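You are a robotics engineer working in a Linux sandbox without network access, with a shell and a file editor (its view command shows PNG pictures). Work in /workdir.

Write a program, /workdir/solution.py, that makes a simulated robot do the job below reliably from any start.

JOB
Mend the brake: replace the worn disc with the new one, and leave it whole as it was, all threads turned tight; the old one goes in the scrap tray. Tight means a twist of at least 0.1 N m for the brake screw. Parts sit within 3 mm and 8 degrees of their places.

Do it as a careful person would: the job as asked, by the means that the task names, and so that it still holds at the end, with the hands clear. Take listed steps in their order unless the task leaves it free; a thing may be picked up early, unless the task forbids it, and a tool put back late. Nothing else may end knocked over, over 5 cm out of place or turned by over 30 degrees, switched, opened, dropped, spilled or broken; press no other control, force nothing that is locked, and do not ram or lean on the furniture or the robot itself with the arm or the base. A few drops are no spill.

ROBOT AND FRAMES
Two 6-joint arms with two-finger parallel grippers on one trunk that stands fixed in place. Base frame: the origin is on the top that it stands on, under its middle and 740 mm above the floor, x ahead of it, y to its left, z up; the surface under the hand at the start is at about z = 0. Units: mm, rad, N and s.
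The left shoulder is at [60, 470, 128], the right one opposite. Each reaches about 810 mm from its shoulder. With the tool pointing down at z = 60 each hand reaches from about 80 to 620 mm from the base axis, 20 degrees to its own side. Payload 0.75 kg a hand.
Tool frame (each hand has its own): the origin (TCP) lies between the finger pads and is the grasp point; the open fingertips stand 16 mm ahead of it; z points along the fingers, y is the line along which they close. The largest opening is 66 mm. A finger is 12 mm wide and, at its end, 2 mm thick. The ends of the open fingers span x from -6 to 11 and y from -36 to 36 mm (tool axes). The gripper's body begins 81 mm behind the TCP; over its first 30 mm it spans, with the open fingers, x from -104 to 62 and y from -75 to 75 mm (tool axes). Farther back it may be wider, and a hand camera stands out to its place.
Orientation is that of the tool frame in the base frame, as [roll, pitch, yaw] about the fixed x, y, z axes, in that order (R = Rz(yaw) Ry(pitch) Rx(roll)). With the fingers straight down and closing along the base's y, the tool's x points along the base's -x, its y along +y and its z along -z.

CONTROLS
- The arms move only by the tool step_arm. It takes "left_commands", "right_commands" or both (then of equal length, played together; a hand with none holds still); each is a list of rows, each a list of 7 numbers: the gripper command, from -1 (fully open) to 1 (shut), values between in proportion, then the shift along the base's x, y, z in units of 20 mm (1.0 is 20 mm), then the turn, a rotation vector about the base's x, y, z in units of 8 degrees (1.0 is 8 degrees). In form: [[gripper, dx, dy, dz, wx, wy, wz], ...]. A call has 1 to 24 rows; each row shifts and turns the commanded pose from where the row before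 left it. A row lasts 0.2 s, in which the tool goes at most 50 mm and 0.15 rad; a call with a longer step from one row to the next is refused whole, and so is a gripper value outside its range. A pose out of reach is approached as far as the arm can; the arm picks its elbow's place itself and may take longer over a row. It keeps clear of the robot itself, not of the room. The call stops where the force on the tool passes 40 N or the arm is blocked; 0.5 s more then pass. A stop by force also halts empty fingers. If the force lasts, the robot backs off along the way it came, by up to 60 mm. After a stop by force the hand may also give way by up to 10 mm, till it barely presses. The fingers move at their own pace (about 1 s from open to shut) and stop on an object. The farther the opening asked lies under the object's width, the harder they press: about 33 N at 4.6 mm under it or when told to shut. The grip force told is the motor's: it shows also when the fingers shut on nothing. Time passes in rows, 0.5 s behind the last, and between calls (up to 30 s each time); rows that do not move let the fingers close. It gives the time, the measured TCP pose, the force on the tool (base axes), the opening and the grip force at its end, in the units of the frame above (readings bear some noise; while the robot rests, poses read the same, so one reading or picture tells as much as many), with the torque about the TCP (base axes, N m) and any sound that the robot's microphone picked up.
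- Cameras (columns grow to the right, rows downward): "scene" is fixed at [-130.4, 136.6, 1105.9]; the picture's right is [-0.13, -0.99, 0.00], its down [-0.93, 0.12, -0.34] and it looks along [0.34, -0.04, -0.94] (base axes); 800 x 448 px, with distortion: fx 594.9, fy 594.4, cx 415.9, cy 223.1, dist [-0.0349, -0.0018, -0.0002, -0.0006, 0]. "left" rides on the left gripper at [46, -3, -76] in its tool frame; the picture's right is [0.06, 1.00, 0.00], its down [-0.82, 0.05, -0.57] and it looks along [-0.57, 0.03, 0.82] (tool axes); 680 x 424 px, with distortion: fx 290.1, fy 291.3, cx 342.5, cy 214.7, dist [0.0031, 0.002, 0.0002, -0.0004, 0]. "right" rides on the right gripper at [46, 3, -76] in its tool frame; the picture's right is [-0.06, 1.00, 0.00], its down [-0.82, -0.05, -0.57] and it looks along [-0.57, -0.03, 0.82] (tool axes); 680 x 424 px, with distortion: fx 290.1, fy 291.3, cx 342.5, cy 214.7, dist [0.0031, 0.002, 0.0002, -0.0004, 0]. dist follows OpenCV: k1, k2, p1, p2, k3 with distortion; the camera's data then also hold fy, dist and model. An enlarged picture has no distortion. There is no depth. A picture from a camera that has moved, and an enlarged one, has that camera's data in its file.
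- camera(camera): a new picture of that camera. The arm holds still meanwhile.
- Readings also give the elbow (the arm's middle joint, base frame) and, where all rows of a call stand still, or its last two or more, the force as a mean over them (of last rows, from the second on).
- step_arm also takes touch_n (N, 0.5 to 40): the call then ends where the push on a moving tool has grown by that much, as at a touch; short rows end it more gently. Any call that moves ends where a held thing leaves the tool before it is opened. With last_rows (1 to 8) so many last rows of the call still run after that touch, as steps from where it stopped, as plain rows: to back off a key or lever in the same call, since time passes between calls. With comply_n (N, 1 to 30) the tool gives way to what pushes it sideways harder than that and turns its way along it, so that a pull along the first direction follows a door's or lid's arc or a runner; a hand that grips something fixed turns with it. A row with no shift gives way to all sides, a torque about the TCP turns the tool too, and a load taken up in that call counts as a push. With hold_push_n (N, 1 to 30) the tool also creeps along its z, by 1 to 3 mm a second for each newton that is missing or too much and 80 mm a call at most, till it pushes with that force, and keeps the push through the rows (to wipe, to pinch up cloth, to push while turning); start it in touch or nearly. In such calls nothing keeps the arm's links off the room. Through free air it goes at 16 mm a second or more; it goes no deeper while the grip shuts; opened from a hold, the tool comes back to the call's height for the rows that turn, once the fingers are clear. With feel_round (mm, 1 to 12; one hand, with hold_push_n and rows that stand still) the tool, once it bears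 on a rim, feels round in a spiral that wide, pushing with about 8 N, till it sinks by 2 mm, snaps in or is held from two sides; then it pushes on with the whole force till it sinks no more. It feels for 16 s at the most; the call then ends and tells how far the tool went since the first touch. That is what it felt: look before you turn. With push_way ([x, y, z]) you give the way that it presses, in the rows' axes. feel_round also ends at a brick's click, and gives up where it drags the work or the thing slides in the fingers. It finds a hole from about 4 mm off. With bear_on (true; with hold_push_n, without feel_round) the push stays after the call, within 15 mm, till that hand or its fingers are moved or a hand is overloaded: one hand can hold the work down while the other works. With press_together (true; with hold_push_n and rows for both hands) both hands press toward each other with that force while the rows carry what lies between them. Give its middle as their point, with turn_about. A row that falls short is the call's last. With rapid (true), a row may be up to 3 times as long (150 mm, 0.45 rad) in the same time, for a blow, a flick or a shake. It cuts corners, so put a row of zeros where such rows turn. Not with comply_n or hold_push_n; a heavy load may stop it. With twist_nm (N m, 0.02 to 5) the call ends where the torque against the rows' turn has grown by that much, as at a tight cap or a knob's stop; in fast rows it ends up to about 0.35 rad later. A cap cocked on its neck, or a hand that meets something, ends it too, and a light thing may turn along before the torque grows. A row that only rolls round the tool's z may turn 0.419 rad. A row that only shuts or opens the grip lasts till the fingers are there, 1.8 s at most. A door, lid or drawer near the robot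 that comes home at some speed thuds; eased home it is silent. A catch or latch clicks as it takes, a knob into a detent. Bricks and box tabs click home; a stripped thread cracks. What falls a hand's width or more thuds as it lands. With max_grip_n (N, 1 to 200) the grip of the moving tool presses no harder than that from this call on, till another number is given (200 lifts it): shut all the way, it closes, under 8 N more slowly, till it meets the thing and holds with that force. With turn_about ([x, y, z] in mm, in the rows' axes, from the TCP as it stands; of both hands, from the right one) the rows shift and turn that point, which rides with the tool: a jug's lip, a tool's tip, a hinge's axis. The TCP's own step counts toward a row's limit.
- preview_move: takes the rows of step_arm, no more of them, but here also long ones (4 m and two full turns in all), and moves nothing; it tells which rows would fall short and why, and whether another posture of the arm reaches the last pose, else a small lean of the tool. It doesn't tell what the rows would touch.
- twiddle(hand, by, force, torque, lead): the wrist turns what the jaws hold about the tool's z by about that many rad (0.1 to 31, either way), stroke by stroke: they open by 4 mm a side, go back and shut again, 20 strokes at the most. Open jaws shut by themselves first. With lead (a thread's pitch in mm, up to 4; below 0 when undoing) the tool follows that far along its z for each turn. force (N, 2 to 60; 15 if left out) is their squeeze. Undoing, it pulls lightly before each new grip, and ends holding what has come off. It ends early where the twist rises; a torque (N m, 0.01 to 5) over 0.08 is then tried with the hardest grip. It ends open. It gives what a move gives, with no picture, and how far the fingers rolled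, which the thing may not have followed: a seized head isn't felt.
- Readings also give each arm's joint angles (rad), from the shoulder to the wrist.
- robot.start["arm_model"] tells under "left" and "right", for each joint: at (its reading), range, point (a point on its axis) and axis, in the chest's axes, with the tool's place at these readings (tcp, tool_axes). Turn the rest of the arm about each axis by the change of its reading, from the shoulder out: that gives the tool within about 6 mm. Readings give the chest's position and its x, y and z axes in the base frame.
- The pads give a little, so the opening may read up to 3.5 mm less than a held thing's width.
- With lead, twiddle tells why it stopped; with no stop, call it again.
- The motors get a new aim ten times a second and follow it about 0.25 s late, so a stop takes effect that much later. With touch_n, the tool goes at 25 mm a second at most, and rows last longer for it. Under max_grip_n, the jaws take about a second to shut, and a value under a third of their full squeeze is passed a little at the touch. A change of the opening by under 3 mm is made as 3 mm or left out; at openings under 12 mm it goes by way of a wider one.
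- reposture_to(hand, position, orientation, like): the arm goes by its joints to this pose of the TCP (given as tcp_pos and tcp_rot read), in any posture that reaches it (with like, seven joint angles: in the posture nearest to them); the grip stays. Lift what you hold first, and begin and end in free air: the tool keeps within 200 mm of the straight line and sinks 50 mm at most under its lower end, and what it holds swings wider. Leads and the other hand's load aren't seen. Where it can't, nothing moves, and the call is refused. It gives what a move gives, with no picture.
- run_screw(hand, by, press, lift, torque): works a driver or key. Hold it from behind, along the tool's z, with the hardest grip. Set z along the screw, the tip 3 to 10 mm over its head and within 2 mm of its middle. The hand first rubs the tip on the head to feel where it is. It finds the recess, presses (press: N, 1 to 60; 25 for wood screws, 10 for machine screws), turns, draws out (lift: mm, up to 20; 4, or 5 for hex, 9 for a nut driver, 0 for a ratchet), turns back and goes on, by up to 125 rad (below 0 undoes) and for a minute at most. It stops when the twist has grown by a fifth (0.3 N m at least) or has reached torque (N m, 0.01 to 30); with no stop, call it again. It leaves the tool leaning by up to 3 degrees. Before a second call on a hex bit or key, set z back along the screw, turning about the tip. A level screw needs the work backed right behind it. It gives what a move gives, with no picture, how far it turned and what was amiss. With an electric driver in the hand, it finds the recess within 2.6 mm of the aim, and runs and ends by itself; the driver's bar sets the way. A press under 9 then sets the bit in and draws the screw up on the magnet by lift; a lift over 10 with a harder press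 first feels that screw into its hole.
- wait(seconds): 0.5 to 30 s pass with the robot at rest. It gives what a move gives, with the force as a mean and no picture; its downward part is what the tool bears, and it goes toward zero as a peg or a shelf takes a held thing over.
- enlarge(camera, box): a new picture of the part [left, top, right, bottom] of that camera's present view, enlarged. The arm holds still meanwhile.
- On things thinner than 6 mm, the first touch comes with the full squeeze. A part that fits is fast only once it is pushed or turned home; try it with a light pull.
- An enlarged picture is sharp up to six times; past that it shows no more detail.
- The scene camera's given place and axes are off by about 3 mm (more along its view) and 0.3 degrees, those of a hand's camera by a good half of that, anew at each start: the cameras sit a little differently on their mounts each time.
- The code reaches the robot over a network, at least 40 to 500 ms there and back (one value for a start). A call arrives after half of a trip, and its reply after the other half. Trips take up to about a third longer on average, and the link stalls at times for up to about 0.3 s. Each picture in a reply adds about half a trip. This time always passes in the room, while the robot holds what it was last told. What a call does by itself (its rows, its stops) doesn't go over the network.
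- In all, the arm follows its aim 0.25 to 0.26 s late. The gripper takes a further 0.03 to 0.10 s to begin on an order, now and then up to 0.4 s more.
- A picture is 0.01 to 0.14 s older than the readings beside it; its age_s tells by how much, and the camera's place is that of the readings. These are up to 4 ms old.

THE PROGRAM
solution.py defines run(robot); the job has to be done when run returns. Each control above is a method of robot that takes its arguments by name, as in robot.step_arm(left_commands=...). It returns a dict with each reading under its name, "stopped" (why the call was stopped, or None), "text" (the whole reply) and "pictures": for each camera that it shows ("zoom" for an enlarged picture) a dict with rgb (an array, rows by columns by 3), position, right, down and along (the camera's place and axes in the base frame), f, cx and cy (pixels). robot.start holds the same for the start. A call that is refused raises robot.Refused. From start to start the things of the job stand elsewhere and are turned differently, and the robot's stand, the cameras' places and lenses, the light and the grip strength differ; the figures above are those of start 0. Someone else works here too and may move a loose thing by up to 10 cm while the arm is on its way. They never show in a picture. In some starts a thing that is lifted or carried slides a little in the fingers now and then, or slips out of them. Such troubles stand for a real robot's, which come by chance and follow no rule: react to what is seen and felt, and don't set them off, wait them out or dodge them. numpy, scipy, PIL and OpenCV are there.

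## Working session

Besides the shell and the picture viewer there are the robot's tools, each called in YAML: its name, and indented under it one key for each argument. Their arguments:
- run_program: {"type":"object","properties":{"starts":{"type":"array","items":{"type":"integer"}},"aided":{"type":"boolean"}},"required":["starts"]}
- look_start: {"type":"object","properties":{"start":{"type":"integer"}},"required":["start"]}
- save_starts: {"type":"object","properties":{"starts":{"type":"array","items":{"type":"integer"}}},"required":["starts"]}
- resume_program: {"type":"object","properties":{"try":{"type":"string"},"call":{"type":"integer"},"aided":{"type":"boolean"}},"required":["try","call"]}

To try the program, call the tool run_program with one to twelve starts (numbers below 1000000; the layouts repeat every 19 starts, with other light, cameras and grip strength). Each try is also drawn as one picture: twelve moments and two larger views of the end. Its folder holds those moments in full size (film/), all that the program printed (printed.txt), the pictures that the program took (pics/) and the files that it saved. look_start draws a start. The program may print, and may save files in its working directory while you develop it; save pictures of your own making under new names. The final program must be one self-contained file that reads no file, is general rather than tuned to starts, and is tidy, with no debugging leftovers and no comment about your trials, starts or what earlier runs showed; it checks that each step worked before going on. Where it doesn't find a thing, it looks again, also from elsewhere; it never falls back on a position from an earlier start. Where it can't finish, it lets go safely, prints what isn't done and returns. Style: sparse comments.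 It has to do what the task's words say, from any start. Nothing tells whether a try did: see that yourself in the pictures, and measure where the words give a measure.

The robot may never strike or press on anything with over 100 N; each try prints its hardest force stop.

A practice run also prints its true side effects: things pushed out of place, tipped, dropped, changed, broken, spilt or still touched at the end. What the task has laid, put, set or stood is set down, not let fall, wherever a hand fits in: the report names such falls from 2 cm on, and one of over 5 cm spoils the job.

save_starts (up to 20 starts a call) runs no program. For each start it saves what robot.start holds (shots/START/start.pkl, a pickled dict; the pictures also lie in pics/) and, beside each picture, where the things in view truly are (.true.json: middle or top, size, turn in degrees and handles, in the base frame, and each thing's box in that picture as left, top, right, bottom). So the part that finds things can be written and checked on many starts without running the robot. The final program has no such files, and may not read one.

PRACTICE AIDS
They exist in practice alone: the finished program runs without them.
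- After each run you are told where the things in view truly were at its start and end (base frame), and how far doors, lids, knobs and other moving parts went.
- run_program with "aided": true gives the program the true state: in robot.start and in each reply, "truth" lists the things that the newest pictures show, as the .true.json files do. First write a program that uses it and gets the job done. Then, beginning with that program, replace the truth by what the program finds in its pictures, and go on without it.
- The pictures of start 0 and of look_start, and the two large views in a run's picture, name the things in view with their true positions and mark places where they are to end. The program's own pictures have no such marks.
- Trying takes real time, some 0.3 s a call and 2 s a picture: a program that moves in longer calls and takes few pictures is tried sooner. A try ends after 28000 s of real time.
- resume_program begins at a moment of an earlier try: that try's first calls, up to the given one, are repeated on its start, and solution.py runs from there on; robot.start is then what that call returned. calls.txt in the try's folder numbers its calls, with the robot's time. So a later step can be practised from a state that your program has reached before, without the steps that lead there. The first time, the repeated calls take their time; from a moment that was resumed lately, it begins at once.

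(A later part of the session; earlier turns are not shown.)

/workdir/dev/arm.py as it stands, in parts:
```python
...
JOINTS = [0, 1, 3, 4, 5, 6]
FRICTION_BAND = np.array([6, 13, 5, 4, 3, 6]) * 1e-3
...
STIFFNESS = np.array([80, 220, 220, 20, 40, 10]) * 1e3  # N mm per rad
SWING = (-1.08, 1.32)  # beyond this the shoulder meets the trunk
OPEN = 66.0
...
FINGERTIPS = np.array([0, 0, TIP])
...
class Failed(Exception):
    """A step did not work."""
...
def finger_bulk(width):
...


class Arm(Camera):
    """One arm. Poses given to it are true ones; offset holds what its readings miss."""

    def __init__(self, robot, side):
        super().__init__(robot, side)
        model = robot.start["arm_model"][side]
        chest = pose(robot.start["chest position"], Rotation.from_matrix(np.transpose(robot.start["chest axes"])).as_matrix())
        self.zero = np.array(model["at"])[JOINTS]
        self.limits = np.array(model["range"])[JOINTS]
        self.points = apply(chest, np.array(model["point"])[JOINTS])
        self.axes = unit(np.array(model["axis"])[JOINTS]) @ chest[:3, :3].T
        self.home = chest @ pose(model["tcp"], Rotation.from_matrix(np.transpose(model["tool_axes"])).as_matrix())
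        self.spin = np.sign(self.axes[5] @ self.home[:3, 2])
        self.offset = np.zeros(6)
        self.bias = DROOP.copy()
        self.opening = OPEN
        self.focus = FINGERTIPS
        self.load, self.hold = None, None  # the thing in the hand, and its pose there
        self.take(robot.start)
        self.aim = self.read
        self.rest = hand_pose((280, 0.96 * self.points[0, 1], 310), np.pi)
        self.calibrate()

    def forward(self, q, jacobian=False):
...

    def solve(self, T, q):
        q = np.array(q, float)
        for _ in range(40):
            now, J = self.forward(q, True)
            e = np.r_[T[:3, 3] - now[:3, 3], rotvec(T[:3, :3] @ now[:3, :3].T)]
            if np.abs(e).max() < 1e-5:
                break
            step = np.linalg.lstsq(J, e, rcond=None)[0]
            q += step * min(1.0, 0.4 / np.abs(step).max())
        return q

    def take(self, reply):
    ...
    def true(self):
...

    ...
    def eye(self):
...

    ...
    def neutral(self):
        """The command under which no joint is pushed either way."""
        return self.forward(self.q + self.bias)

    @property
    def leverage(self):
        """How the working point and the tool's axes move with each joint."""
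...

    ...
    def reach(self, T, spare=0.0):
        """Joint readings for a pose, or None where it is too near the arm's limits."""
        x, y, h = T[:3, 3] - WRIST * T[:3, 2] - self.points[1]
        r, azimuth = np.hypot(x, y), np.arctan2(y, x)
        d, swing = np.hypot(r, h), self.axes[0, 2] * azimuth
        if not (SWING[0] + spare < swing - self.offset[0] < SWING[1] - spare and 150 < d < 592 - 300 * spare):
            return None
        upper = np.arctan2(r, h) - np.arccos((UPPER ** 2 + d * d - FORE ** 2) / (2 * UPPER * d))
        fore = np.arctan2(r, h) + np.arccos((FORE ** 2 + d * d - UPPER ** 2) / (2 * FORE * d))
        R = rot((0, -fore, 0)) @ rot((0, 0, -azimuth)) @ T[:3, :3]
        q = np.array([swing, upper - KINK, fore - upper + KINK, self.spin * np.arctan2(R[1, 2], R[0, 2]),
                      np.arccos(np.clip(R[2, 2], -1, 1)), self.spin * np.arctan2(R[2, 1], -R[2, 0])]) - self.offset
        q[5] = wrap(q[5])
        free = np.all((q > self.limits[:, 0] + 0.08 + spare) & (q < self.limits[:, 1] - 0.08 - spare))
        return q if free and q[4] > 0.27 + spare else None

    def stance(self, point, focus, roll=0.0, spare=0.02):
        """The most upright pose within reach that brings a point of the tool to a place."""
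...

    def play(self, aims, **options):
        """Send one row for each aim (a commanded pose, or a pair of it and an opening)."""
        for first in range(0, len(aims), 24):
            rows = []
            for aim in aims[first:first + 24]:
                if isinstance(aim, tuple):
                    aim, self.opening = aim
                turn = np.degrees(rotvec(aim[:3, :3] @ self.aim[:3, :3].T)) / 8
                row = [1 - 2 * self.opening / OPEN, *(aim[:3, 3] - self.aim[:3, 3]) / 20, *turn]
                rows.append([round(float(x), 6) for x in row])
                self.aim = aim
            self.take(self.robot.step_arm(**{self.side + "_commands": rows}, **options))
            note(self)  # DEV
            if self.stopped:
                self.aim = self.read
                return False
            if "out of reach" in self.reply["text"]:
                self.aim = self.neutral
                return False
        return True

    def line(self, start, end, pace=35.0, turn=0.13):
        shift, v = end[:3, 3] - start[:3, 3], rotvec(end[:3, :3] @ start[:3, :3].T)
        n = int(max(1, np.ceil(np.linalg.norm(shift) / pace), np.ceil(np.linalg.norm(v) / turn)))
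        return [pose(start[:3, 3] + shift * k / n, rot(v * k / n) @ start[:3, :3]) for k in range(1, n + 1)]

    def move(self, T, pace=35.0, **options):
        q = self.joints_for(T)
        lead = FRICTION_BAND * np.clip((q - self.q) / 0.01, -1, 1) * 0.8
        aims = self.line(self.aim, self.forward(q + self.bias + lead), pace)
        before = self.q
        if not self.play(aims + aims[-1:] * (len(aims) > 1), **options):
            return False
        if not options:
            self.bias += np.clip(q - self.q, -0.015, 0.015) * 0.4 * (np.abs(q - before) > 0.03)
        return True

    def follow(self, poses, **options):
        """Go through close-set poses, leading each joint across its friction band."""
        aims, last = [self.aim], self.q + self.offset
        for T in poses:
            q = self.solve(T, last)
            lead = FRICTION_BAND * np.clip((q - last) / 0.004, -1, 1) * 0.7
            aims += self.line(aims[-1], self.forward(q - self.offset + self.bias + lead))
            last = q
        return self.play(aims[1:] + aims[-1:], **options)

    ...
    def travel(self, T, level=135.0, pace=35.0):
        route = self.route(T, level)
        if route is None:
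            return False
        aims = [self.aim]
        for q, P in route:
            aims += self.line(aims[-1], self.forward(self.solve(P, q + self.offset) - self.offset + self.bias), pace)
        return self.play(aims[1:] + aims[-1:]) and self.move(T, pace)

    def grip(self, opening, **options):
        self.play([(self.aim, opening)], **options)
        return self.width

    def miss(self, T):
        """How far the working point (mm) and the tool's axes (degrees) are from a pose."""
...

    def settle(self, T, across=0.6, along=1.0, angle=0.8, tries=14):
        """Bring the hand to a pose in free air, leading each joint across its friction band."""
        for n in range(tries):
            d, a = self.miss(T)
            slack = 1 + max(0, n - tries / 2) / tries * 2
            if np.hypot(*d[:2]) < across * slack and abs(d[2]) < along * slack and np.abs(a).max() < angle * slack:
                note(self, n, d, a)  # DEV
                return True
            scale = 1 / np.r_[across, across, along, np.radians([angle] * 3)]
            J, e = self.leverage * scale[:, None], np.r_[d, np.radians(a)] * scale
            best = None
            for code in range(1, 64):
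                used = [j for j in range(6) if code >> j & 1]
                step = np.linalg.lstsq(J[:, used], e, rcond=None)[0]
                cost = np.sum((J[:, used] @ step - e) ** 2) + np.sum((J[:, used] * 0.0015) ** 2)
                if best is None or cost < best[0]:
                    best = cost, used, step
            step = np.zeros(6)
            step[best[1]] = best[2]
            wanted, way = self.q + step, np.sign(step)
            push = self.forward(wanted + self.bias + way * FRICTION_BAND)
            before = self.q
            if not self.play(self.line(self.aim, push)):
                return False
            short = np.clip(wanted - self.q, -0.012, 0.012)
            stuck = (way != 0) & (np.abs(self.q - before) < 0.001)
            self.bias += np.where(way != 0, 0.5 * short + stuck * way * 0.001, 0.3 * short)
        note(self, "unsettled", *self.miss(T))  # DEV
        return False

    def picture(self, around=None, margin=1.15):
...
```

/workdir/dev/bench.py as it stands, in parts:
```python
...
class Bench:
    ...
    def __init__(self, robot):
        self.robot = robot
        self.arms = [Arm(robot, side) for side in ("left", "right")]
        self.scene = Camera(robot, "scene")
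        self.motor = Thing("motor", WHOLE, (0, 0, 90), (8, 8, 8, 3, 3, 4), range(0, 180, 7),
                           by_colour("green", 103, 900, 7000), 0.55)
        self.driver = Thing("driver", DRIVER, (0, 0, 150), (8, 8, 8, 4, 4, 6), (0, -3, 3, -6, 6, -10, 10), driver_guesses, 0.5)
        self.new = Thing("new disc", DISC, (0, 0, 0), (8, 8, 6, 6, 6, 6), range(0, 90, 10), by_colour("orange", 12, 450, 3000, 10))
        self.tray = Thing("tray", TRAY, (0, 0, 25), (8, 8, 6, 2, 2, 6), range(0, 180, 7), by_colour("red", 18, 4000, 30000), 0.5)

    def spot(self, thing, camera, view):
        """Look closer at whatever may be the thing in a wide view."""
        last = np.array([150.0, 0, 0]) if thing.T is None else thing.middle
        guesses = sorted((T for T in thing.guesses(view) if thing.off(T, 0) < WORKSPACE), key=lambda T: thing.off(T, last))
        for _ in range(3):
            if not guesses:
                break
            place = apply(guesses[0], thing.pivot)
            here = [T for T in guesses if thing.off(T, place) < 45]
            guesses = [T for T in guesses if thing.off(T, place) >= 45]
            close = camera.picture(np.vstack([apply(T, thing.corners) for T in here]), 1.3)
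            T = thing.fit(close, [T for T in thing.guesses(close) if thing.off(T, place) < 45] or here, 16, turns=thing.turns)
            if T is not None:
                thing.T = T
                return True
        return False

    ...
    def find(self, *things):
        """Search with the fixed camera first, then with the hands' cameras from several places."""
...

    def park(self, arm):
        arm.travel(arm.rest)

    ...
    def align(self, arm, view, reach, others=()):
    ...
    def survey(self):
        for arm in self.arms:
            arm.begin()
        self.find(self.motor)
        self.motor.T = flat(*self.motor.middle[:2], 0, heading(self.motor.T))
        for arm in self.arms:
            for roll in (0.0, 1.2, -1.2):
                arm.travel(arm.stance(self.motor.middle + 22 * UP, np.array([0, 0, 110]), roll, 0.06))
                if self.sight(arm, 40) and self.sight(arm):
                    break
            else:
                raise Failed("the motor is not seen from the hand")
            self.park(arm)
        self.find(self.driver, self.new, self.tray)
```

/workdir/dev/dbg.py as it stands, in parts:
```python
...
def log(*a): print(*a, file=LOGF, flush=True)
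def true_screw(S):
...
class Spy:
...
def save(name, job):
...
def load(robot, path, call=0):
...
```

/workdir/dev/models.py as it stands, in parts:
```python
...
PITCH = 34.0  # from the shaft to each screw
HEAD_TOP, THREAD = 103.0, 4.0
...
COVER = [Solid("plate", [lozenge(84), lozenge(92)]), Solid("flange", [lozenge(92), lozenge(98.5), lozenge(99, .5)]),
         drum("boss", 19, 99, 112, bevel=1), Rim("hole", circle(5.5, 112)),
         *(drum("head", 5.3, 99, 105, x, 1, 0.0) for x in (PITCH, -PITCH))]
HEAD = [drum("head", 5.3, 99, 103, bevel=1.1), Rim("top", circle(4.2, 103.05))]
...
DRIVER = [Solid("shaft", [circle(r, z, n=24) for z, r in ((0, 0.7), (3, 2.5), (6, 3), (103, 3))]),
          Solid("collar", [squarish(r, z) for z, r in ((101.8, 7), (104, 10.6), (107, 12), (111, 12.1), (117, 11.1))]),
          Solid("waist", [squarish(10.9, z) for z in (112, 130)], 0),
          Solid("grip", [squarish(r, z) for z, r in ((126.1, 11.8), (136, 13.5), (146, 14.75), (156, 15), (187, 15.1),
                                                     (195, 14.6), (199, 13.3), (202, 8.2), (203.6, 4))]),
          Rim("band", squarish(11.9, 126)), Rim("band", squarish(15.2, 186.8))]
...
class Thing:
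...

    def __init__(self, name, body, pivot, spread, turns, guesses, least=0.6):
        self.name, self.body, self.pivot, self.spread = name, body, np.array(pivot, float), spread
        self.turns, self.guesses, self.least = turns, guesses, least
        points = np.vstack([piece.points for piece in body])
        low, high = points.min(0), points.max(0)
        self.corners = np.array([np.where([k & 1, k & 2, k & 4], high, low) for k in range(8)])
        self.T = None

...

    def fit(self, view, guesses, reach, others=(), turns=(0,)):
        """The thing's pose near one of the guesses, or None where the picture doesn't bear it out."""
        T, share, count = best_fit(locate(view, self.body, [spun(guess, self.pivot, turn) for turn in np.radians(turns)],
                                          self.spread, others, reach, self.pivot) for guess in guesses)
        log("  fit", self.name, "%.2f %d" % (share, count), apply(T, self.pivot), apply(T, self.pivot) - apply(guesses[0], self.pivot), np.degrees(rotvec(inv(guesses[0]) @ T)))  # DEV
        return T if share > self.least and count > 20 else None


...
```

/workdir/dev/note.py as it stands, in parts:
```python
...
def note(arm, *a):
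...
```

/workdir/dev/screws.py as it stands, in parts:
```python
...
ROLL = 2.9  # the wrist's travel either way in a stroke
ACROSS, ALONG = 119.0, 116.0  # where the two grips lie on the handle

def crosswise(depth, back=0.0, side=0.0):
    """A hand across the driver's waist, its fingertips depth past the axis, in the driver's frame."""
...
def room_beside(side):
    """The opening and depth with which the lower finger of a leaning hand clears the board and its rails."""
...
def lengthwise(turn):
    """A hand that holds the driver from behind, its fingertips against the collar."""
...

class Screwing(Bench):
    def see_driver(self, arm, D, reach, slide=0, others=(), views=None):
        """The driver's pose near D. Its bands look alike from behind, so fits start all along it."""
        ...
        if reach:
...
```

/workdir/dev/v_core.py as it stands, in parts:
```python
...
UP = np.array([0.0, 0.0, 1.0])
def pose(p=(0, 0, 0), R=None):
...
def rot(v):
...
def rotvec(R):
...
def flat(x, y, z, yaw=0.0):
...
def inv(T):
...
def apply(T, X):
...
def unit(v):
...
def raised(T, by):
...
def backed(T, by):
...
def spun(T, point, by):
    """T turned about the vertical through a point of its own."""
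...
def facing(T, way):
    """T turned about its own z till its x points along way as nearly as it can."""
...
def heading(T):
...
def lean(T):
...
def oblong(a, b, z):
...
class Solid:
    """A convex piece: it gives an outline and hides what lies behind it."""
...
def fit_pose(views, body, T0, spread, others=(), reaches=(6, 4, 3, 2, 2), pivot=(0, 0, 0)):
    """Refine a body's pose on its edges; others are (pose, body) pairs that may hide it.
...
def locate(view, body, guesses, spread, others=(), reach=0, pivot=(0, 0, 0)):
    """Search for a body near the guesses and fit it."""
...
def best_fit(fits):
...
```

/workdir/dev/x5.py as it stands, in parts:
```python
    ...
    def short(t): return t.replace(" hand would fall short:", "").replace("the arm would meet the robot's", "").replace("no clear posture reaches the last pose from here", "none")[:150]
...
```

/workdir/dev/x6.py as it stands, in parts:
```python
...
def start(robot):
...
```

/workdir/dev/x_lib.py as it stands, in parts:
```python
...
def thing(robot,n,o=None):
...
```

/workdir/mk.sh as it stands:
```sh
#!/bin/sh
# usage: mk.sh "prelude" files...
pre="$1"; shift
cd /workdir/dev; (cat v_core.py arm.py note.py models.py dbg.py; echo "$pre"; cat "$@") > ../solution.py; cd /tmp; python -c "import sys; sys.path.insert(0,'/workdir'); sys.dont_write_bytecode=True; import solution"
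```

View /workdir/pics/v.png

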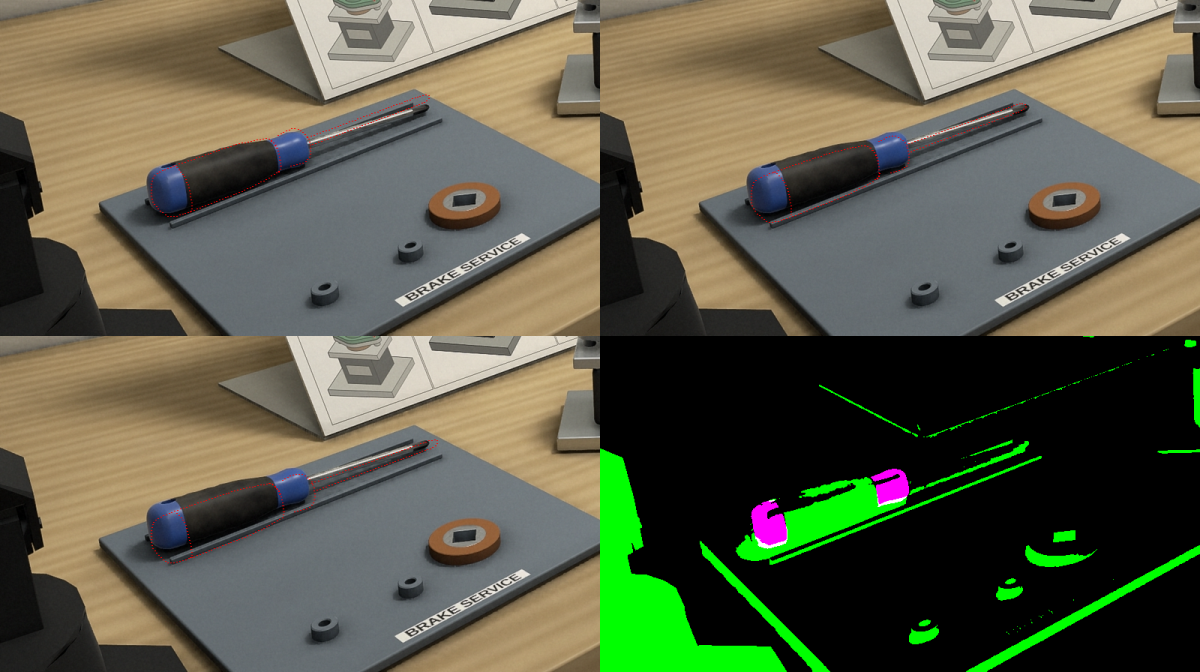

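```bash
cd /workdir/dev; cp arm.py old/arm_5.py; cp screws.py old/screws_5.py; cp bench.py old/bench_5.py; python - <<'E'
s=open('arm.py').read()
s=s.replace("SWING = (-1.08, 1.32)  # beyond this the shoulder meets the trunk","SWING = (-1.11, 1.337)  # beyond this the shoulder meets the trunk")
s=s.replace('''        self.limits = np.array(model["range"])[JOINTS]
''','''        self.limits = np.array(model["range"])[JOINTS] + (0.01, -0.01)
        self.limits[0] = SWING
''')
s=s.replace('''        if not (SWING[0] + spare < swing - self.offset[0] < SWING[1] - spare and 150 < d < 592 - 300 * spare):
            return None
''','''        if not (SWING[0] + spare < swing - self.offset[0] < SWING[1] - spare and 150 < d < 592 - 300 * spare):
            return None
''')
s=s.replace('''        free = np.all((q > self.limits[:, 0] + 0.08 + spare) & (q < self.limits[:, 1] - 0.08 - spare))
''','''        free = np.all((np.abs(q - self.limits.mean(1)) < np.ptp(self.limits, axis=1) / 2 - 0.07 - spare)[1:])
''')
s=s.replace('''    def solve(self, T, q):''','''    def command(self, q):
        return self.forward(np.clip(q, *self.limits.T))

    def solve(self, T, q):''')
s=s.replace('''        return self.forward(self.q + self.bias)
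''','''        return self.command(self.q + self.bias)
''')
old=s[s.index("    def play(self"):s.index("    def move(self")]
new='''    def play(self, aims, **options):
        """Go through commanded poses, in as many rows as they need. False if that was cut short."""
        aims = [P for start, end in zip([self.aim] + aims, aims) for P in line(start, end, 48, 0.145)]
        for first in range(0, len(aims), 24):
            rows = []
            for aim in aims[first:first + 24]:
                turn = np.degrees(rotvec(aim[:3, :3] @ self.aim[:3, :3].T)) / 8
                row = [1 - 2 * self.opening / OPEN, *(aim[:3, 3] - self.aim[:3, 3]) / 20, *turn]
                rows.append([round(float(x), 6) for x in row])
                self.aim = aim
            self.take(self.robot.step_arm(**{self.side + "_commands": rows}, **options))
            note(self)  # DEV
            if self.stopped:
                self.aim = self.read
            if self.load and self.width < self.load.narrowest:
                name, self.load = self.load.name, None
                raise Failed(f"the {name} slipped out of the hand")
            if self.stopped:
                return False
            if "out of reach" in self.reply["text"]:
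                self.aim = self.neutral
                return False
        return True

'''
s=s.replace(old,new)
s=s.replace('''class Arm(Camera):''','''def line(start, end, pace=35.0, turn=0.13):
    shift, v = end[:3, 3] - start[:3, 3], rotvec(end[:3, :3] @ start[:3, :3].T)
    if np.linalg.norm(shift) < 0.5 and np.linalg.norm(np.cross(v, start[:3, 2])) < 0.005:
        turn = 0.412
    n = int(max(1, np.ceil(np.linalg.norm(shift) / pace), np.ceil(np.linalg.norm(v) / turn)))
    return [pose(start[:3, 3] + shift * k / n, rot(v * k / n) @ start[:3, :3]) for k in range(1, n + 1)]


class Arm(Camera):''')
s=s.replace("self.line(self.aim, self.forward(q + self.bias + lead), pace)","line(self.aim, self.command(q + self.bias + lead), pace)")
s=s.replace("aims += self.line(aims[-1], self.forward(q - self.offset + self.bias + lead))","aims.append(self.command(q - self.offset + self.bias + lead))")
s=s.replace("aims += self.line(aims[-1], self.forward(self.solve(P, q + self.offset) - self.offset + self.bias), pace)","aims += line(aims[-1], self.command(self.solve(P, q + self.offset) - self.offset + self.bias), pace)")
s=s.replace('''        self.play([(self.aim, opening)], **options)
''','''        self.opening = opening
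        self.play([self.aim], **options)
''')
s=s.replace("push = self.forward(wanted + self.bias + way * FRICTION_BAND)","push = self.command(wanted + self.bias + way * FRICTION_BAND)")
s=s.replace("if not self.play(self.line(self.aim, push)):","if not self.play([push]):")
open('arm.py','w').write(s)

s=open('models.py').read()
s=s.replace('''    def __init__(self, name, body, pivot, spread, turns, guesses, least=0.6):
''','''    def __init__(self, name, body, pivot, spread, turns, guesses, least=0.6, narrowest=0.0):
''').replace("self.turns, self.guesses, self.least = turns, guesses, least","self.turns, self.guesses, self.least, self.narrowest = turns, guesses, least, narrowest")
open('models.py','w').write(s)
s=open('bench.py').read()
s=s.replace("driver_guesses, 0.5)","driver_guesses, 0.45, 12)")
open('bench.py','w').write(s)

s=open('screws.py').read()
head=s[:s.index("class Screwing")].replace("ACROSS, ALONG = 119.0, 116.0","ACROSS, ALONG = 119.0, 114.5")
body='''def swayed(D, widest):
    return [spun(D, (0, 0, 150), turn) for turn in np.radians(sorted(range(-widest, widest + 1, 3), key=abs))]


class Passing(Bench):
    """One hand picks the driver up across its waist; the other takes it over from behind, to turn it."""

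    def see_driver(self, arm, D, reach=0, slide=0, holder=None, views=None):
        """The driver's pose near D. Its bands look alike from behind, so fits start all along it."""
        views, pivot, body = views or [arm.picture()], self.driver.pivot, DRIVER
        if holder:
            body = DRIVER + [Solid("finger", [apply(inv(holder.hold), f.points)], 0) for f in finger_bulk(holder.width)]
        fits = []
        for reach, widest in ((reach, 9 * (reach > 15)), (reach + 8, 9), (reach + 20, 18)):
            near = locate(views[0], body, swayed(D, widest), self.driver.spread, (), reach, pivot)[0] if reach else D
            fits += [fit_pose(views, body, backed(near, z), (3, 3, 4, 2, 2, 6), (), (10, 8, 6, 4, 3, 2, 2), pivot)
                     for z in np.arange(-slide, slide + 1, 3)]
            T, share, count = best_fit(fits)
            if share > 0.75:
                break
        log("  driver %.2f %d" % (share, count), len(fits), apply(inv(arm.true) @ T, [(0, 0, 0), (0, 0, 150)]).ravel(), "roll %.0f" % np.degrees(heading(inv(D) @ T)), "w", arm.width, arm.reply["clock"])  # DEV
        if share < 0.55 or count < 20:
            raise Failed("the driver is not where it should be")
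        return T

    def grip_driver(self, arm, D, H, opening, holder=None):
        """Close a hand across the driver from 70 mm off, looking on the way."""
        up = D[:3, 0]
        for back, reach, within in ((30, 25, 2.0), (0, 8, 1.0)):
            D = facing(self.see_driver(arm, D, reach, 0, holder), up)
            arm.opening = opening
            arm.move(backed(D @ H, back + 3), 20)
            arm.settle(backed(D @ H, back), within, within, 2.5, 6)
        if np.linalg.norm(arm.miss(D @ H)[0]) > 5 or not 19 < arm.grip(0) < 31:
            raise Failed("the driver was missed")
        arm.load, arm.hold = self.driver, inv(arm.true) @ D
        return D

    def pick_driver(self):
        D = facing(self.driver.T, UP)
        choices = [(abs(side) + 1.5 * back + 4 * (0.07 - spare) + np.linalg.norm(arm.rest[:3, 3] - D[:3, 3]) / 1000, arm, back, side)
                   for arm in self.arms for back in np.radians([0, 15, 30]) for side in np.radians(np.arange(-54, 55, 2))
                   for spare in (0.07, 0.02)
                   if all(arm.reach(backed(D @ crosswise(room_beside(side)[1], back, side), by), spare) is not None for by in (0, 70))]
        if not choices:
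            raise Failed("the driver is out of reach")
        _, arm, back, side = min(choices, key=lambda c: c[0])
        opening, depth = room_beside(side)
        H = crosswise(depth, back, side)
        log("pick", arm.side, np.degrees([back, side]), opening, depth)  # DEV
        arm.opening, arm.focus = OPEN, FINGERTIPS
        arm.travel(backed(D @ H, 70))
        D = self.grip_driver(arm, D, H, opening)
        self.rack = D, back, side, arm.offset
        arm.move(raised(arm.true, 40), 15)
        arm.hold = inv(arm.true) @ self.see_driver(arm, arm.true @ arm.hold)
        return arm

    def meeting(self, giver):
        """Where the driver is passed, with its x toward one arm and its handle toward the other; and that other's grip."""
        side = np.sign(giver.rest[1, 3])
        x, z = unit(np.array([[0, side, 1.0], [0, -side, 1.0]]))
        P = pose(np.array([235, 0, 260]) - 140 * z, np.c_[x, np.cross(z, x), z])
        return P, max((lengthwise(turn) for turn in (np.pi / 2, -np.pi / 2)), key=lambda K: (P @ K)[0, 0])

    def fetch_driver(self):
        giver = self.pick_driver()
        taker = self.other(giver)
        P, K = self.meeting(giver)
        giver.hold = facing(giver.hold, -UP)
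        giver.travel(P @ inv(giver.hold))
        P = facing(self.see_driver(giver, giver.true @ giver.hold), -giver.true[:3, 2])
        giver.hold = inv(giver.true) @ P
        taker.opening, taker.focus = 50, FINGERTIPS
        taker.travel(backed(P @ K, 125), 250)
        for back, reach, within in ((85, 25, 2.0), (30, 8, 1.2), (3, 0, 1.0), (0, 0, 0.7)):
            P = self.see_driver(taker, P, reach, 9, giver)
            if back:
                taker.move(backed(P @ K, back + 3), 20)
            taker.settle(backed(P @ K, back), within, 1.5 * within, 1.5 * within, 6)
            taker.opening = 42
        if np.linalg.norm(taker.miss(P @ K)[0]) > 4 or not 19 < taker.grip(0) < 28:
            raise Failed("the driver was not taken over")
        taker.load, taker.hold, giver.load = self.driver, inv(taker.true) @ P, None
        giver.grip(48)
        giver.move(backed(giver.true, 55), 20)
        giver.travel(giver.rest, 200)
        taker.hold = inv(taker.true) @ self.see_driver(taker, taker.true @ taker.hold, 0, 6)
        return taker

    def return_driver(self, holder):
        arm = self.other(holder)
        _, back, side, _ = self.rack
        (P, K), H = self.meeting(arm), crosswise(room_beside(side)[1], back)
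        holder.focus = FINGERTIPS
        holder.travel(P @ K)
        P = facing(self.see_driver(holder, holder.true @ holder.hold), (holder.true @ inv(K))[:3, 0])
        holder.hold = inv(holder.true) @ P
        arm.opening, arm.focus = 48, FINGERTIPS
        arm.travel(backed(P @ H, 70), 220)
        self.grip_driver(arm, P, H, 38, holder)
        holder.load = None
        holder.grip(44)
        holder.move(backed(holder.true, 115), 25)
        holder.travel(holder.rest, 250)
        self.lay_driver(arm)

    def lay_driver(self, arm):
        D, back, side, offset = self.rack
        opening, depth = room_beside(side)
        H = crosswise(depth, back, side)
        arm.hold = facing(inv(arm.true) @ self.see_driver(arm, arm.true @ arm.hold), inv(H)[:3, 0])
        arm.offset = offset
        T = D @ inv(arm.hold)
        arm.travel(raised(T, 25))
        arm.settle(raised(T, 12), 1.5, 3, 1.5, 6)
        arm.follow([raised(T, z) for z in (8, 4, 0, -3)])
        log("  laid", *arm.miss(T), arm.force)  # DEV
        arm.load = None
        arm.grip(opening)
        arm.move(backed(arm.true, 45), 15)
        self.driver.T = self.see_driver(arm, D, 10)
        self.park(arm)


# ---------------------------------------------------------------- the screws

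PRESS = 12.0
TIGHT = 0.16  # N m, well over what the job asks


class Screwing(Passing):
    def head(self, end, rise=0.0):
        return apply(self.motor.T, (end * PITCH, 0, HEAD_TOP + rise))

    def watch_tip(self, arm, reach=0, slide=0):
        """See the driver in the hand and the motor behind it."""
        marks = np.vstack([apply(self.motor.T, oblong(55, 45, 76)), apply(arm.true @ arm.hold, (0, 0, 30))])
        close = arm.picture(marks, 1.1 + reach / 60)
        D = self.see_driver(arm, arm.true @ arm.hold, 0, slide, views=[close] + [arm.picture()] * bool(slide) if slide else [close])
        arm.hold = inv(arm.true) @ D
        arm.focus = arm.hold[:3, 3]
        if not (self.align(arm, close, reach, [(D, DRIVER)]) or self.align(arm, close, reach + 21, [(D, DRIVER)])):
            raise Failed("the motor is not seen past the driver")
        return close

    def tip_from(self, arm, point):
        return apply(arm.true, arm.focus) - point

    def hover(self, arm, point):
        T = arm.stance(point, arm.focus, arm.spin * arm.q[5])
        arm.settle(T, 0.9, 2.0, 2.0, 6)

    def set_on(self, arm, point, way):
        arm.focus = arm.hold[:3, 3]
        arm.travel(raised(arm.stance(point, arm.focus, -way * ROLL), 18), 122)
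        self.watch_tip(arm, 25, 3)
        arm.move(raised(arm.stance(point, arm.focus, -way * ROLL), 2))

    def stroke(self, arm, head, way, **options):
        """Lower the bit by the shoulder alone, bring the wrist's axis over it, press, turn, draw out and turn back."""
        self.watch_tip(arm, 4)
        self.hover(arm, head + 4 * UP)
        log("hover tip", self.tip_from(arm, head), "lean %.1f" % lean(arm.true), arm.reply["clock"])  # DEV
        J, free, height = arm.leverage[:3], arm.q + arm.bias, self.tip_from(arm, head)[2]
        lift, push = np.eye(6)[1] / J[2, 1], J.T @ arm.true[:3, 2] / STIFFNESS
        touch = free - np.sign(lift) * FRICTION_BAND - (height + 1) * lift + 4 * push
        shift = np.r_[np.linalg.solve(J[:, :3], arm.true[:3, :2] @ arm.focus[:2]), 0, 0, 0]
        firm = touch + (PRESS - 4) * push + shift + FRICTION_BAND * np.clip(shift / 0.004, -1, 1) * (lift == 0)
        last = way * arm.spin * ROLL
        rolls = np.interp(np.arange(1, 18), (0, 7, 17), (arm.q[5], -0.37 * last, last))
        arm.play([arm.command(q) for q in [(free + touch) / 2, touch, touch, firm, firm] + [np.r_[firm[:5], r] for r in rolls]], **options)
        held = bool(arm.stopped) and "torque" in arm.stopped
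        log("TURNED tip", self.tip_from(arm, head), "F", arm.force, "tw %.2f" % arm.twist, "q6 %.2f" % arm.q[5], "w", arm.width, held, arm.reply["clock"])  # DEV
        if held:
            self.watch_tip(arm)
            held = np.hypot(*self.tip_from(arm, head)[:2]) < 2.5
            log("   seen", self.tip_from(arm, head), held, true_screw(head))  # DEV
        up = np.r_[free[:5], arm.q[5] - 0.06 * np.sign(last)] + np.sign(lift) * FRICTION_BAND + (4 - height) * lift
        for _ in range(4):
            arm.play([arm.command(up)] * 2)
            if self.tip_from(arm, head)[2] > 2.5:
                break
            up += 3 * lift
        log("   up", self.tip_from(arm, head))  # DEV
        arm.play([arm.command(np.r_[up[:5], r]) for r in np.linspace(up[5], -last, 2 + int(abs(up[5] + last) / 0.41))[1:]])
        return held

    def rise(self, arm, end):
        """How far a screw's head stands over its seat, seen from aside."""
        away = unit((arm.points[0] - self.head(end)) * (1, 1, 0))
        arm.travel(arm.stance(self.head(end, 28) + 125 * away, arm.focus, np.sign(arm.spin * arm.q[5]) * np.pi / 2, 0.05), 122)
        D, M = arm.true @ arm.hold, self.motor.T
        view = arm.picture(apply(M, oblong(50, 36, 90)), 1.45)
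        if not self.align(arm, view, 21, [(D, DRIVER)]):
            raise Failed("the motor is not seen past the driver")
        T, share, count = best_fit(fit_pose([view], HEAD, M @ flat(end * PITCH, 0, z), (0.2, 0.2, 2, 0.3, 0.3, 0.1), [(M, COVER[:3])],
                                            (4, 3, 2, 2), (0, 0, HEAD_TOP)) for z in np.arange(0, 4.6, 0.75))
        log("RISE", apply(inv(M) @ T, (0, 0, 103)) - (end * PITCH, 0, 103), "%.2f" % share, count, true_screw(self.head(end)), arm.reply["clock"])  # DEV
        return T[2, 3]

    def undo(self, arm, end):
        rise, strokes, count = 0.0, 0, 5
        while strokes < 30:
            self.set_on(arm, self.head(end, rise + 4), -1)
            for n in range(count):
                self.stroke(arm, self.head(end, min(THREAD, rise + 0.7 * n)), -1)
                log("      truth", true_screw(self.head(end)))  # DEV
            if rise > 3.0:
                return
            strokes += count
            rise = self.rise(arm, end)
            count = int(np.clip(np.ceil((THREAD + 0.6 * np.sign(rise - 3.0) - rise) / max(rise / strokes, 0.3)), 1, 5))
        raise Failed("a screw does not come undone")

    def tighten(self, arm, end):
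        rise = THREAD
        for _ in range(5):
            self.set_on(arm, self.head(end, rise + 4), 1)
            held = any(self.stroke(arm, self.head(end, max(0, rise - 0.7 * n)), 1, twist_nm=TIGHT) for n in range(7))
            rise = self.rise(arm, end)
            if held and rise < 0.9:
                return
        raise Failed("a screw does not get tight")
'''
open('screws.py','w').write(head+body)
s=open('bench.py').read()
s=s.replace('''    def park(self, arm):''','''    def other(self, arm):
        return self.arms[arm is self.arms[0]]

    def park(self, arm):''')
s=s.replace('''        self.find(self.driver, self.new, self.tray)
''','''        self.find(self.driver, self.new, self.tray)
''')
s=s.replace('''            if T is not None:
                thing.T = T
                return True''','''            if T is not None:
                thing.T = thing.settled(T, close.T[:3, 3])
                return True''')
open('bench.py','w').write(s)
s=open('models.py').read()
s=s.replace('''    def fit(self, view, guesses''','''    def settled(self, T, eye):
        """T shifted along the line of sight to a height at which the thing can lie."""
        at = apply(T, self.pivot)
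        return pose((at - eye) * (np.clip(at[2], *self.heights) - at[2]) / (at[2] - eye[2])) @ T

    def fit(self, view, guesses''')
s=s.replace("def __init__(self, name, body, pivot, spread, turns, guesses, least=0.6, narrowest=0.0):","def __init__(self, name, body, pivot, heights, spread, turns, guesses, least=0.6, narrowest=0.0):")
s=s.replace("self.name, self.body, self.pivot, self.spread = name, body, np.array(pivot, float), spread","self.name, self.body, self.pivot, self.heights, self.spread = name, body, np.array(pivot, float), heights, spread")
open('models.py','w').write(s)
s=open('bench.py').read()
s=s.replace('WHOLE, (0, 0, 90), (8','WHOLE, (0, 0, 90), (90, 90), (8').replace('DRIVER, (0, 0, 150), (8','DRIVER, (0, 0, 150), (15, 25), (8').replace('DISC, (0, 0, 0), (8','DISC, (0, 0, 0), (4, 15), (8').replace('TRAY, (0, 0, 25), (8','TRAY, (0, 0, 25), (25, 25), (8')
open('bench.py','w').write(s)
E
sed -i 's/views=\[close\] + \[arm.picture()\] \* bool(slide) if slide else \[close\])/views=[close, arm.picture()] if slide else [close])/' screws.py
cat > x23.py <<'E'


class Job(Screwing):
    pass


def run(robot):
    job = Job(Spy(robot))
    job.survey()
    for t in (job.motor, job.driver, job.new, job.tray): log(t.name, t.middle, np.degrees(heading(t.T)), lean(t.T))
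    save("surveyed", job)
    arm = job.fetch_driver()
    save("taken", job)
    for end in (1, -1): job.undo(arm, end)
    save("undone", job)
    job.return_driver(arm)
    save("returned", job)
E
cd ..; ./mk.sh "" bench.py screws.py x23.py
```

```text
(no output)
```

run_program:
  starts: [9,18,15]
  aided: true

```text
start 9: the program crashed; ended at 152 s after 107 calls; force stops 9, the hardest at 44 N; side effects: br driver is still touched; picture: runs/049_start9/film.png
truly, at the start (base frame, mm): joint motor middle [171.0, -14.0, 52.0], turned -129.0 degrees; new disc middle [82.0, 196.0, 13.0], turned 149.0 degrees; pressure plate middle [171.0, -14.0, 88.0], turned -129.0 degrees; green magnet housing middle [171.0, -14.0, 102.0], turned -129.0 degrees; brake screw middle [192.0, 13.0, 96.0], turned -129.0 degrees; brake screw middle [149.0, -40.0, 96.0], turned -129.0 degrees; worn disc middle [171.0, -14.0, 80.0], turned -129.0 degrees; scrap tray top [132.0, -247.0, 4.0], turned -94.0 degrees; brake leaflet middle [446.0, -2.0, 133.0], turned -82.0 degrees; scrap tray middle [132.0, -247.0, 15.0], turned -94.0 degrees; cross screwdriver middle [224.0, 246.0, 24.0], turned -85.0 degrees; repair board middle [145.0, 239.0, 9.0], turned -85.0 degrees
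truly, at the end (base frame, mm): joint motor middle [171.0, -13.0, 52.0], turned -129.0 degrees; new disc middle [82.0, 196.0, 13.0], turned 149.0 degrees; pressure plate middle [171.0, -13.0, 88.0], turned -129.0 degrees; green magnet housing middle [171.0, -13.0, 102.0], turned -129.0 degrees; brake screw middle [192.0, 13.0, 96.0], turned -129.0 degrees; brake screw middle [149.0, -40.0, 96.0], turned -129.0 degrees; worn disc middle [171.0, -13.0, 80.0], turned -129.0 degrees; scrap tray top [132.0, -247.0, 4.0], turned -94.0 degrees; cross screwdriver middle [189.0, -5.0, 202.0], turned 148.0 degrees; brake leaflet middle [446.0, -2.0, 133.0], turned -82.0 degrees; repair board middle [145.0, 239.0, 9.0], turned -85.0 degrees; scrap tray middle [132.0, -247.0, 15.0], turned -94.0 degrees
nsettled [ -1.02  -3.7  -10.25] [-1.13  1.64 -0.08] bias [-1.49 19.07 22.3  -1.76  4.97 -0.96]
   !! 113.9 stopped in row 6 (right hand): the force on the tool passed its limit at 42 N (the readings are from after the stop); the commanded pose is now the measured one []
   settle unsettled [ 0.46  2.74 -6.62] [0.39 1.18 0.23] bias [ -1.19  54.49  10.89  -1.7  -12.55  -4.89]
   !! 124.0 stopped in row 4 (right hand): the force on the tool passed its limit at 42 N (the readings are from after the stop); the commanded pose is now the measured one []
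   settle unsettled [-2.46  0.27 -1.83] [-0.2  -0.99  0.22] bias [  6.54  67.47  14.59  -0.89 -16.56  -0.51]
   !! 133.8 stopped in row 4 (right hand): the force on the tool passed its limit at 42 N (the readings are from after the stop); the commanded pose is now the measured one []
   !! 139.9 stopped in row 1 (right hand): the force on the tool passed its limit at 40 N (the readings are from after the stop); the commanded pose is now the measured one []
   !! 141.4 stopped in row 4 (right hand): the force on the tool passed its limit at 43 N (the readings are from after the stop); the commanded pose is now the measured one []
   !! 145.5 stopped in row 1 (right hand): the force on the tool passed its limit at 44 N (the readings are from after the stop); the commanded pose is now the measured one []
   !! 147.0 stopped in row 5 (right hand): the force on the tool passed its limit at 44 N (the readings are from after the stop); the commanded pose is now the measured one []
   !! 149.4 stopped in row 1 (right hand): the force on the tool passed its limit at 40 N (the readings are from after the stop); the commanded pose is now the measured one []
   !! 151.2 stopped in row 6 (right hand): the force on the tool passed its limit at 40 N (the readings are from after the stop); the commanded pose is now the measured one []
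Traceback (most recent call last):
  File "solution.py", line 1227, in run
    for end in (1, -1): job.undo(arm, end)
                        ~~~~~~~~^^^^^^^^^^
  File "solution.py", line 1201, in undo
    rise = self.rise(arm, end)
  File "solution.py", line 1185, in rise
    raise Failed("the motor is not seen past the driver")
<run_path>.Failed: the motor is not seen past the driver

start 18: the program crashed; ended at 291 s after 215 calls; force stops 7, the hardest at 44 N; side effects: br driver is still touched; picture: runs/049_start18/film.png
truly, at the start (base frame, mm): joint motor middle [112.0, 29.0, 52.0], turned -92.0 degrees; new disc middle [265.0, 15.0, 4.0], turned -145.0 degrees; pressure plate middle [112.0, 29.0, 88.0], turned -92.0 degrees; green magnet housing middle [112.0, 29.0, 102.0], turned -92.0 degrees; brake screw middle [113.0, 63.0, 96.0], turned -92.0 degrees; brake screw middle [111.0, -5.0, 96.0], turned -92.0 degrees; worn disc middle [112.0, 29.0, 80.0], turned -92.0 degrees; scrap tray top [120.0, -241.0, 4.0], turned -92.0 degrees; brake leaflet middle [450.0, -12.0, 133.0], turned -101.0 degrees; cross screwdriver middle [213.0, 262.0, 24.0], turned -81.0 degrees; scrap tray middle [120.0, -241.0, 15.0], turned -92.0 degrees; repair board middle [134.0, 250.0, 9.0], turned -81.0 degrees
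truly, at the end (base frame, mm): joint motor middle [111.0, 29.0, 52.0], turned -91.0 degrees; new disc middle [265.0, 15.0, 4.0], turned -145.0 degrees; pressure plate middle [111.0, 29.0, 88.0], turned -91.0 degrees; green magnet housing middle [111.0, 29.0, 102.0], turned -91.0 degrees; brake screw middle [112.0, 63.0, 96.0], turned -87.0 degrees; brake screw middle [111.0, -5.0, 96.0], turned -91.0 degrees; worn disc middle [111.0, 29.0, 80.0], turned -91.0 degrees; scrap tray top [120.0, -241.0, 4.0], turned -92.0 degrees; cross screwdriver middle [160.0, 21.0, 252.0], turned 70.0 degrees; brake leaflet middle [450.0, -12.0, 133.0], turned -101.0 degrees; scrap tray middle [120.0, -241.0, 15.0], turned -92.0 degrees; repair board middle [134.0, 250.0, 9.0], turned -81.0 degrees
 reach, approached as far as the arm can: row 1 (row 1: the arm would meet the robot's body; short by 21.0 mm and 0.035 rad)"]
   !! 229.1 None ["right hand out of reach, approached as far as the arm can: row 1 (row 1: the arm would meet the robot's body; short by 16.0 mm and 0.07 rad)"]
   !! 230.0 None ["right hand out of reach, approached as far as the arm can: row 1 (row 1: the arm would meet the robot's body; short by 5.0 mm and 0.14 rad)"]
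   !! 231.6 stopped in row 1 (right hand): the arm was blocked (arm near the robot's body); the commanded pose is now the measured one ["right hand out of reach, approached as far as the arm can: row 1 (row 1: the arm would meet the robot's body; short by 40.0 mm and 0.122 rad)"]
   settle unsettled [-21.76  11.08  -4.52] [2.12 0.54 2.28] bias [143.18 -13.77  27.36  21.92 -25.22  -8.89]
   !! 264.4 stopped in row 12 (right hand): the arm was blocked (arm near the robot's body); the commanded pose is now the measured one ["right hand out of reach, approached as far as the arm can: row 12 (row 12: the arm would meet the robot's body; short by 0.0 mm and 0.07 rad)"]
   settle unsettled [16.18 20.33 -2.8 ] [ 0.25 -1.02  0.06] bias [118.18   7.83   0.15   8.84   4.16  15.11]
   !! 277.1 None ['right hand out of reach, approached as far as the arm can: row 18 (row 18: the arm is stretched; short by 3.0 mm and 0.14 rad)']
   !! 283.3 None ['right hand out of reach, approached as far as the arm can: row 5 (row 5: the arm is stretched; short by 2.0 mm and 0.401 rad)']
Traceback (most recent call last):
  File "solution.py", line 1227, in run
    for end in (1, -1): job.undo(arm, end)
                        ~~~~~~~~^^^^^^^^^^
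  File "solution.py", line 1196, in undo
    self.stroke(arm, self.head(end, min(THREAD, rise + 0.7 * n)), -1)
    ~~~~~~~~~~~^^^^^^^^^^^^^^^^^^^^^^^^^^^^^^^^^^^^^^^^^^^^^^^^^^^^^^
  File "solution.py", line 1151, in stroke
    self.watch_tip(arm, 4)
    ~~~~~~~~~~~~~~^^^^^^^^
  File "solution.py", line 1129, in watch_tip
    D = self.see_driver(arm, arm.true @ arm.hold, 0, slide, views=[close, arm.picture()] if slide else [close])
  File "solution.py", line 1012, in see_driver
    raise Failed("the driver is not where it should be")
<run_path>.Failed: the driver is not where it should be

start 15: the program crashed; ended at 66 s after 39 calls; force stops 0; side effects: br driver is still touched; picture: runs/049_start15/film.png
truly, at the start (base frame, mm): joint motor middle [173.0, 19.0, 52.0], turned 127.0 degrees; new disc middle [290.0, -154.0, 4.0], turned -27.0 degrees; pressure plate middle [173.0, 19.0, 88.0], turned 127.0 degrees; green magnet housing middle [173.0, 19.0, 102.0], turned 127.0 degrees; brake screw middle [153.0, 46.0, 96.0], turned 127.0 degrees; scrap tray top [138.0, 289.0, 4.0], turned 91.0 degrees; repair board middle [100.0, -246.0, 9.0], turned 85.0 degrees; scrap tray middle [138.0, 289.0, 15.0], turned 91.0 degrees; cross screwdriver middle [20.0, -239.0, 24.0], turned 85.0 degrees
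truly, at the end (base frame, mm): joint motor middle [173.0, 19.0, 52.0], turned 127.0 degrees; new disc middle [290.0, -154.0, 4.0], turned -27.0 degrees; pressure plate middle [173.0, 19.0, 88.0], turned 127.0 degrees; green magnet housing middle [173.0, 19.0, 102.0], turned 127.0 degrees; brake screw middle [194.0, -8.0, 96.0], turned 127.0 degrees; brake screw middle [153.0, 46.0, 96.0], turned 127.0 degrees; worn disc middle [173.0, 19.0, 80.0], turned 127.0 degrees; scrap tray top [138.0, 289.0, 4.0], turned 91.0 degrees; cross screwdriver middle [232.0, -36.0, 221.0], turned -88.0 degrees; repair board middle [100.0, -246.0, 9.0], turned 85.0 degrees; scrap tray middle [138.0, 289.0, 15.0], turned 91.0 degrees
saved surveyed at 20 t 31.8
Traceback (most recent call last):
  File "solution.py", line 1225, in run
    arm = job.fetch_driver()
  File "solution.py", line 1066, in fetch_driver
    P = self.see_driver(taker, P, reach, 9, giver)
  File "solution.py", line 1012, in see_driver
    raise Failed("the driver is not where it should be")
<run_path>.Failed: the driver is not where it should be
```

```bash
cd /workdir; grep -v "fit motor" runs/049_start9/log.txt | cut -c1-125
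```

```text
  fit driver 0.53 91 [216.61 295.29  25.6 ] [11.66 -1.94  1.6 ] [-9.02 -0.28 -0.42]
  fit new disc 1.00 204 [ 87.17 194.24  10.19] [ 4.71 -1.85  0.19] [ 0.45  0.07 -7.51]
  fit tray 0.58 352 [ 113.29 -227.5    36.5 ] [-7.86 24.97 11.5 ] [ -0.24   0.03 141.62]
motor [170.88 -13.73  90.  ] 50.33127990902057 0.0
driver [217.79 294.99  25.  ] 144.9502650600707 89.75593069397144
new disc [ 87.17 194.24  10.19] -30.733001654037693 0.4512742676120274
tray [ 133.24 -251.59   25.  ] 85.64128829753462 0.186940922401743
pick left [0. 0.] 35.0 10.0
  driver 0.82 89 1 [-109.7    28.55   79.66   37.78    2.13   72.41] roll 5 w 65.9 40.9
  driver 0.96 125 1 [-115.52   -1.19   46.98   34.28   -1.09   39.21] roll 7 w 35.0 42.6
  driver 0.90 131 1 [-117.04   -1.04    3.91   32.9     0.19    8.14] roll 3 w 26.0 48.1
  driver 0.93 135 1 [-116.99   -1.03    4.63   32.97    0.24    7.96] roll 3 w 26.0 58.1
  driver 0.92 60 7 [-14.75  -4.61 254.85  -7.65  -6.93 105.04] roll 5 w 50.0 67.4
  driver 0.85 75 7 [ -2.     1.74 219.85  -1.95  -1.1   69.87] roll 4 w 50.0 70.2
  driver 0.95 110 14 [ -0.73  -5.17 163.96   0.65  -4.97  13.97] roll 3 w 42.0 73.1
  driver 0.95 123 14 [ -1.71   0.13 136.23  -1.36  -1.01 -13.77] roll -1 w 42.0 76.1
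  driver 0.97 70 5 [  2.61   0.33 129.79   0.3   -0.3  -20.19] roll 1 w 22.7 81.9
  driver 0.97 154 3 [  2.81   0.26 129.98   0.2   -0.17 -20.  ] roll 0 w 22.5 103.9
  driver 0.95 103 1 [  4.94   0.4  130.84  -0.66  -0.19 -19.05] roll 0 w 22.5 105.8
hover tip [ 1.02  3.7  14.25] lean 2.0 112.0
TURNED tip [ 1.34  3.69 12.75] F [1.3 2.7 1.6] tw -0.10 q6 2.89 w 22.8 False 113.9
   up [ 2.33  3.64 13.21]
      truth ([192.0, 13.0, 96.0], -129.0, 0)
  driver 0.91 95 2 [ -4.8   -1.3  132.45   0.28   0.22 -17.45] roll -1 w 22.8 116.0
hover tip [-0.46 -2.74 10.62] lean 1.2 122.5
TURNED tip [-0.29 -2.38 10.28] F [1.3 1.9 1.2] tw -0.02 q6 2.92 w 22.7 False 124.0
   up [ 0.51 -2.36 10.6 ]
      truth ([192.0, 13.0, 96.0], -129.0, 0)
  driver 0.92 97 1 [ -8.84  -1.79 133.75  -0.75   0.3  -16.02] roll 3 w 22.7 126.1
hover tip [ 2.46 -0.27  5.83] lean 1.0 132.4
TURNED tip [2.31 0.19 5.52] F [0.3 2.6 2.6] tw -0.02 q6 2.89 w 22.7 False 133.8
   up [ 2.72 -0.13  5.74]
      truth ([192.0, 13.0, 96.0], -129.0, 0)
  driver 0.97 95 2 [-14.9   -2.02 128.3    1.44   0.4  -20.79] roll 5 w 22.5 136.0
hover tip [ 2.66  2.52 12.03] lean 0.8 139.9
TURNED tip [ 2.46  3.56 11.72] F [-1.7 -4.8 -3.6] tw -0.02 q6 2.88 w 22.5 False 141.4
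   up [ 3.84  6.   11.58]
      truth ([192.0, 13.0, 96.0], -129.0, 0)
  driver 0.94 97 3 [-32.98  -2.32 122.72  -1.54   0.17 -23.92] roll 4 w 22.7 143.5
hover tip [ 1.27  5.59 13.83] lean 4.9 145.5
TURNED tip [ 1.72 10.83 10.27] F [2.  6.2 3.4] tw -0.04 q6 2.90 w 21.4 False 147.0
   up [ 1.99  9.93 11.44]
      truth ([192.0, 13.0, 96.0], -129.0, 0)
```

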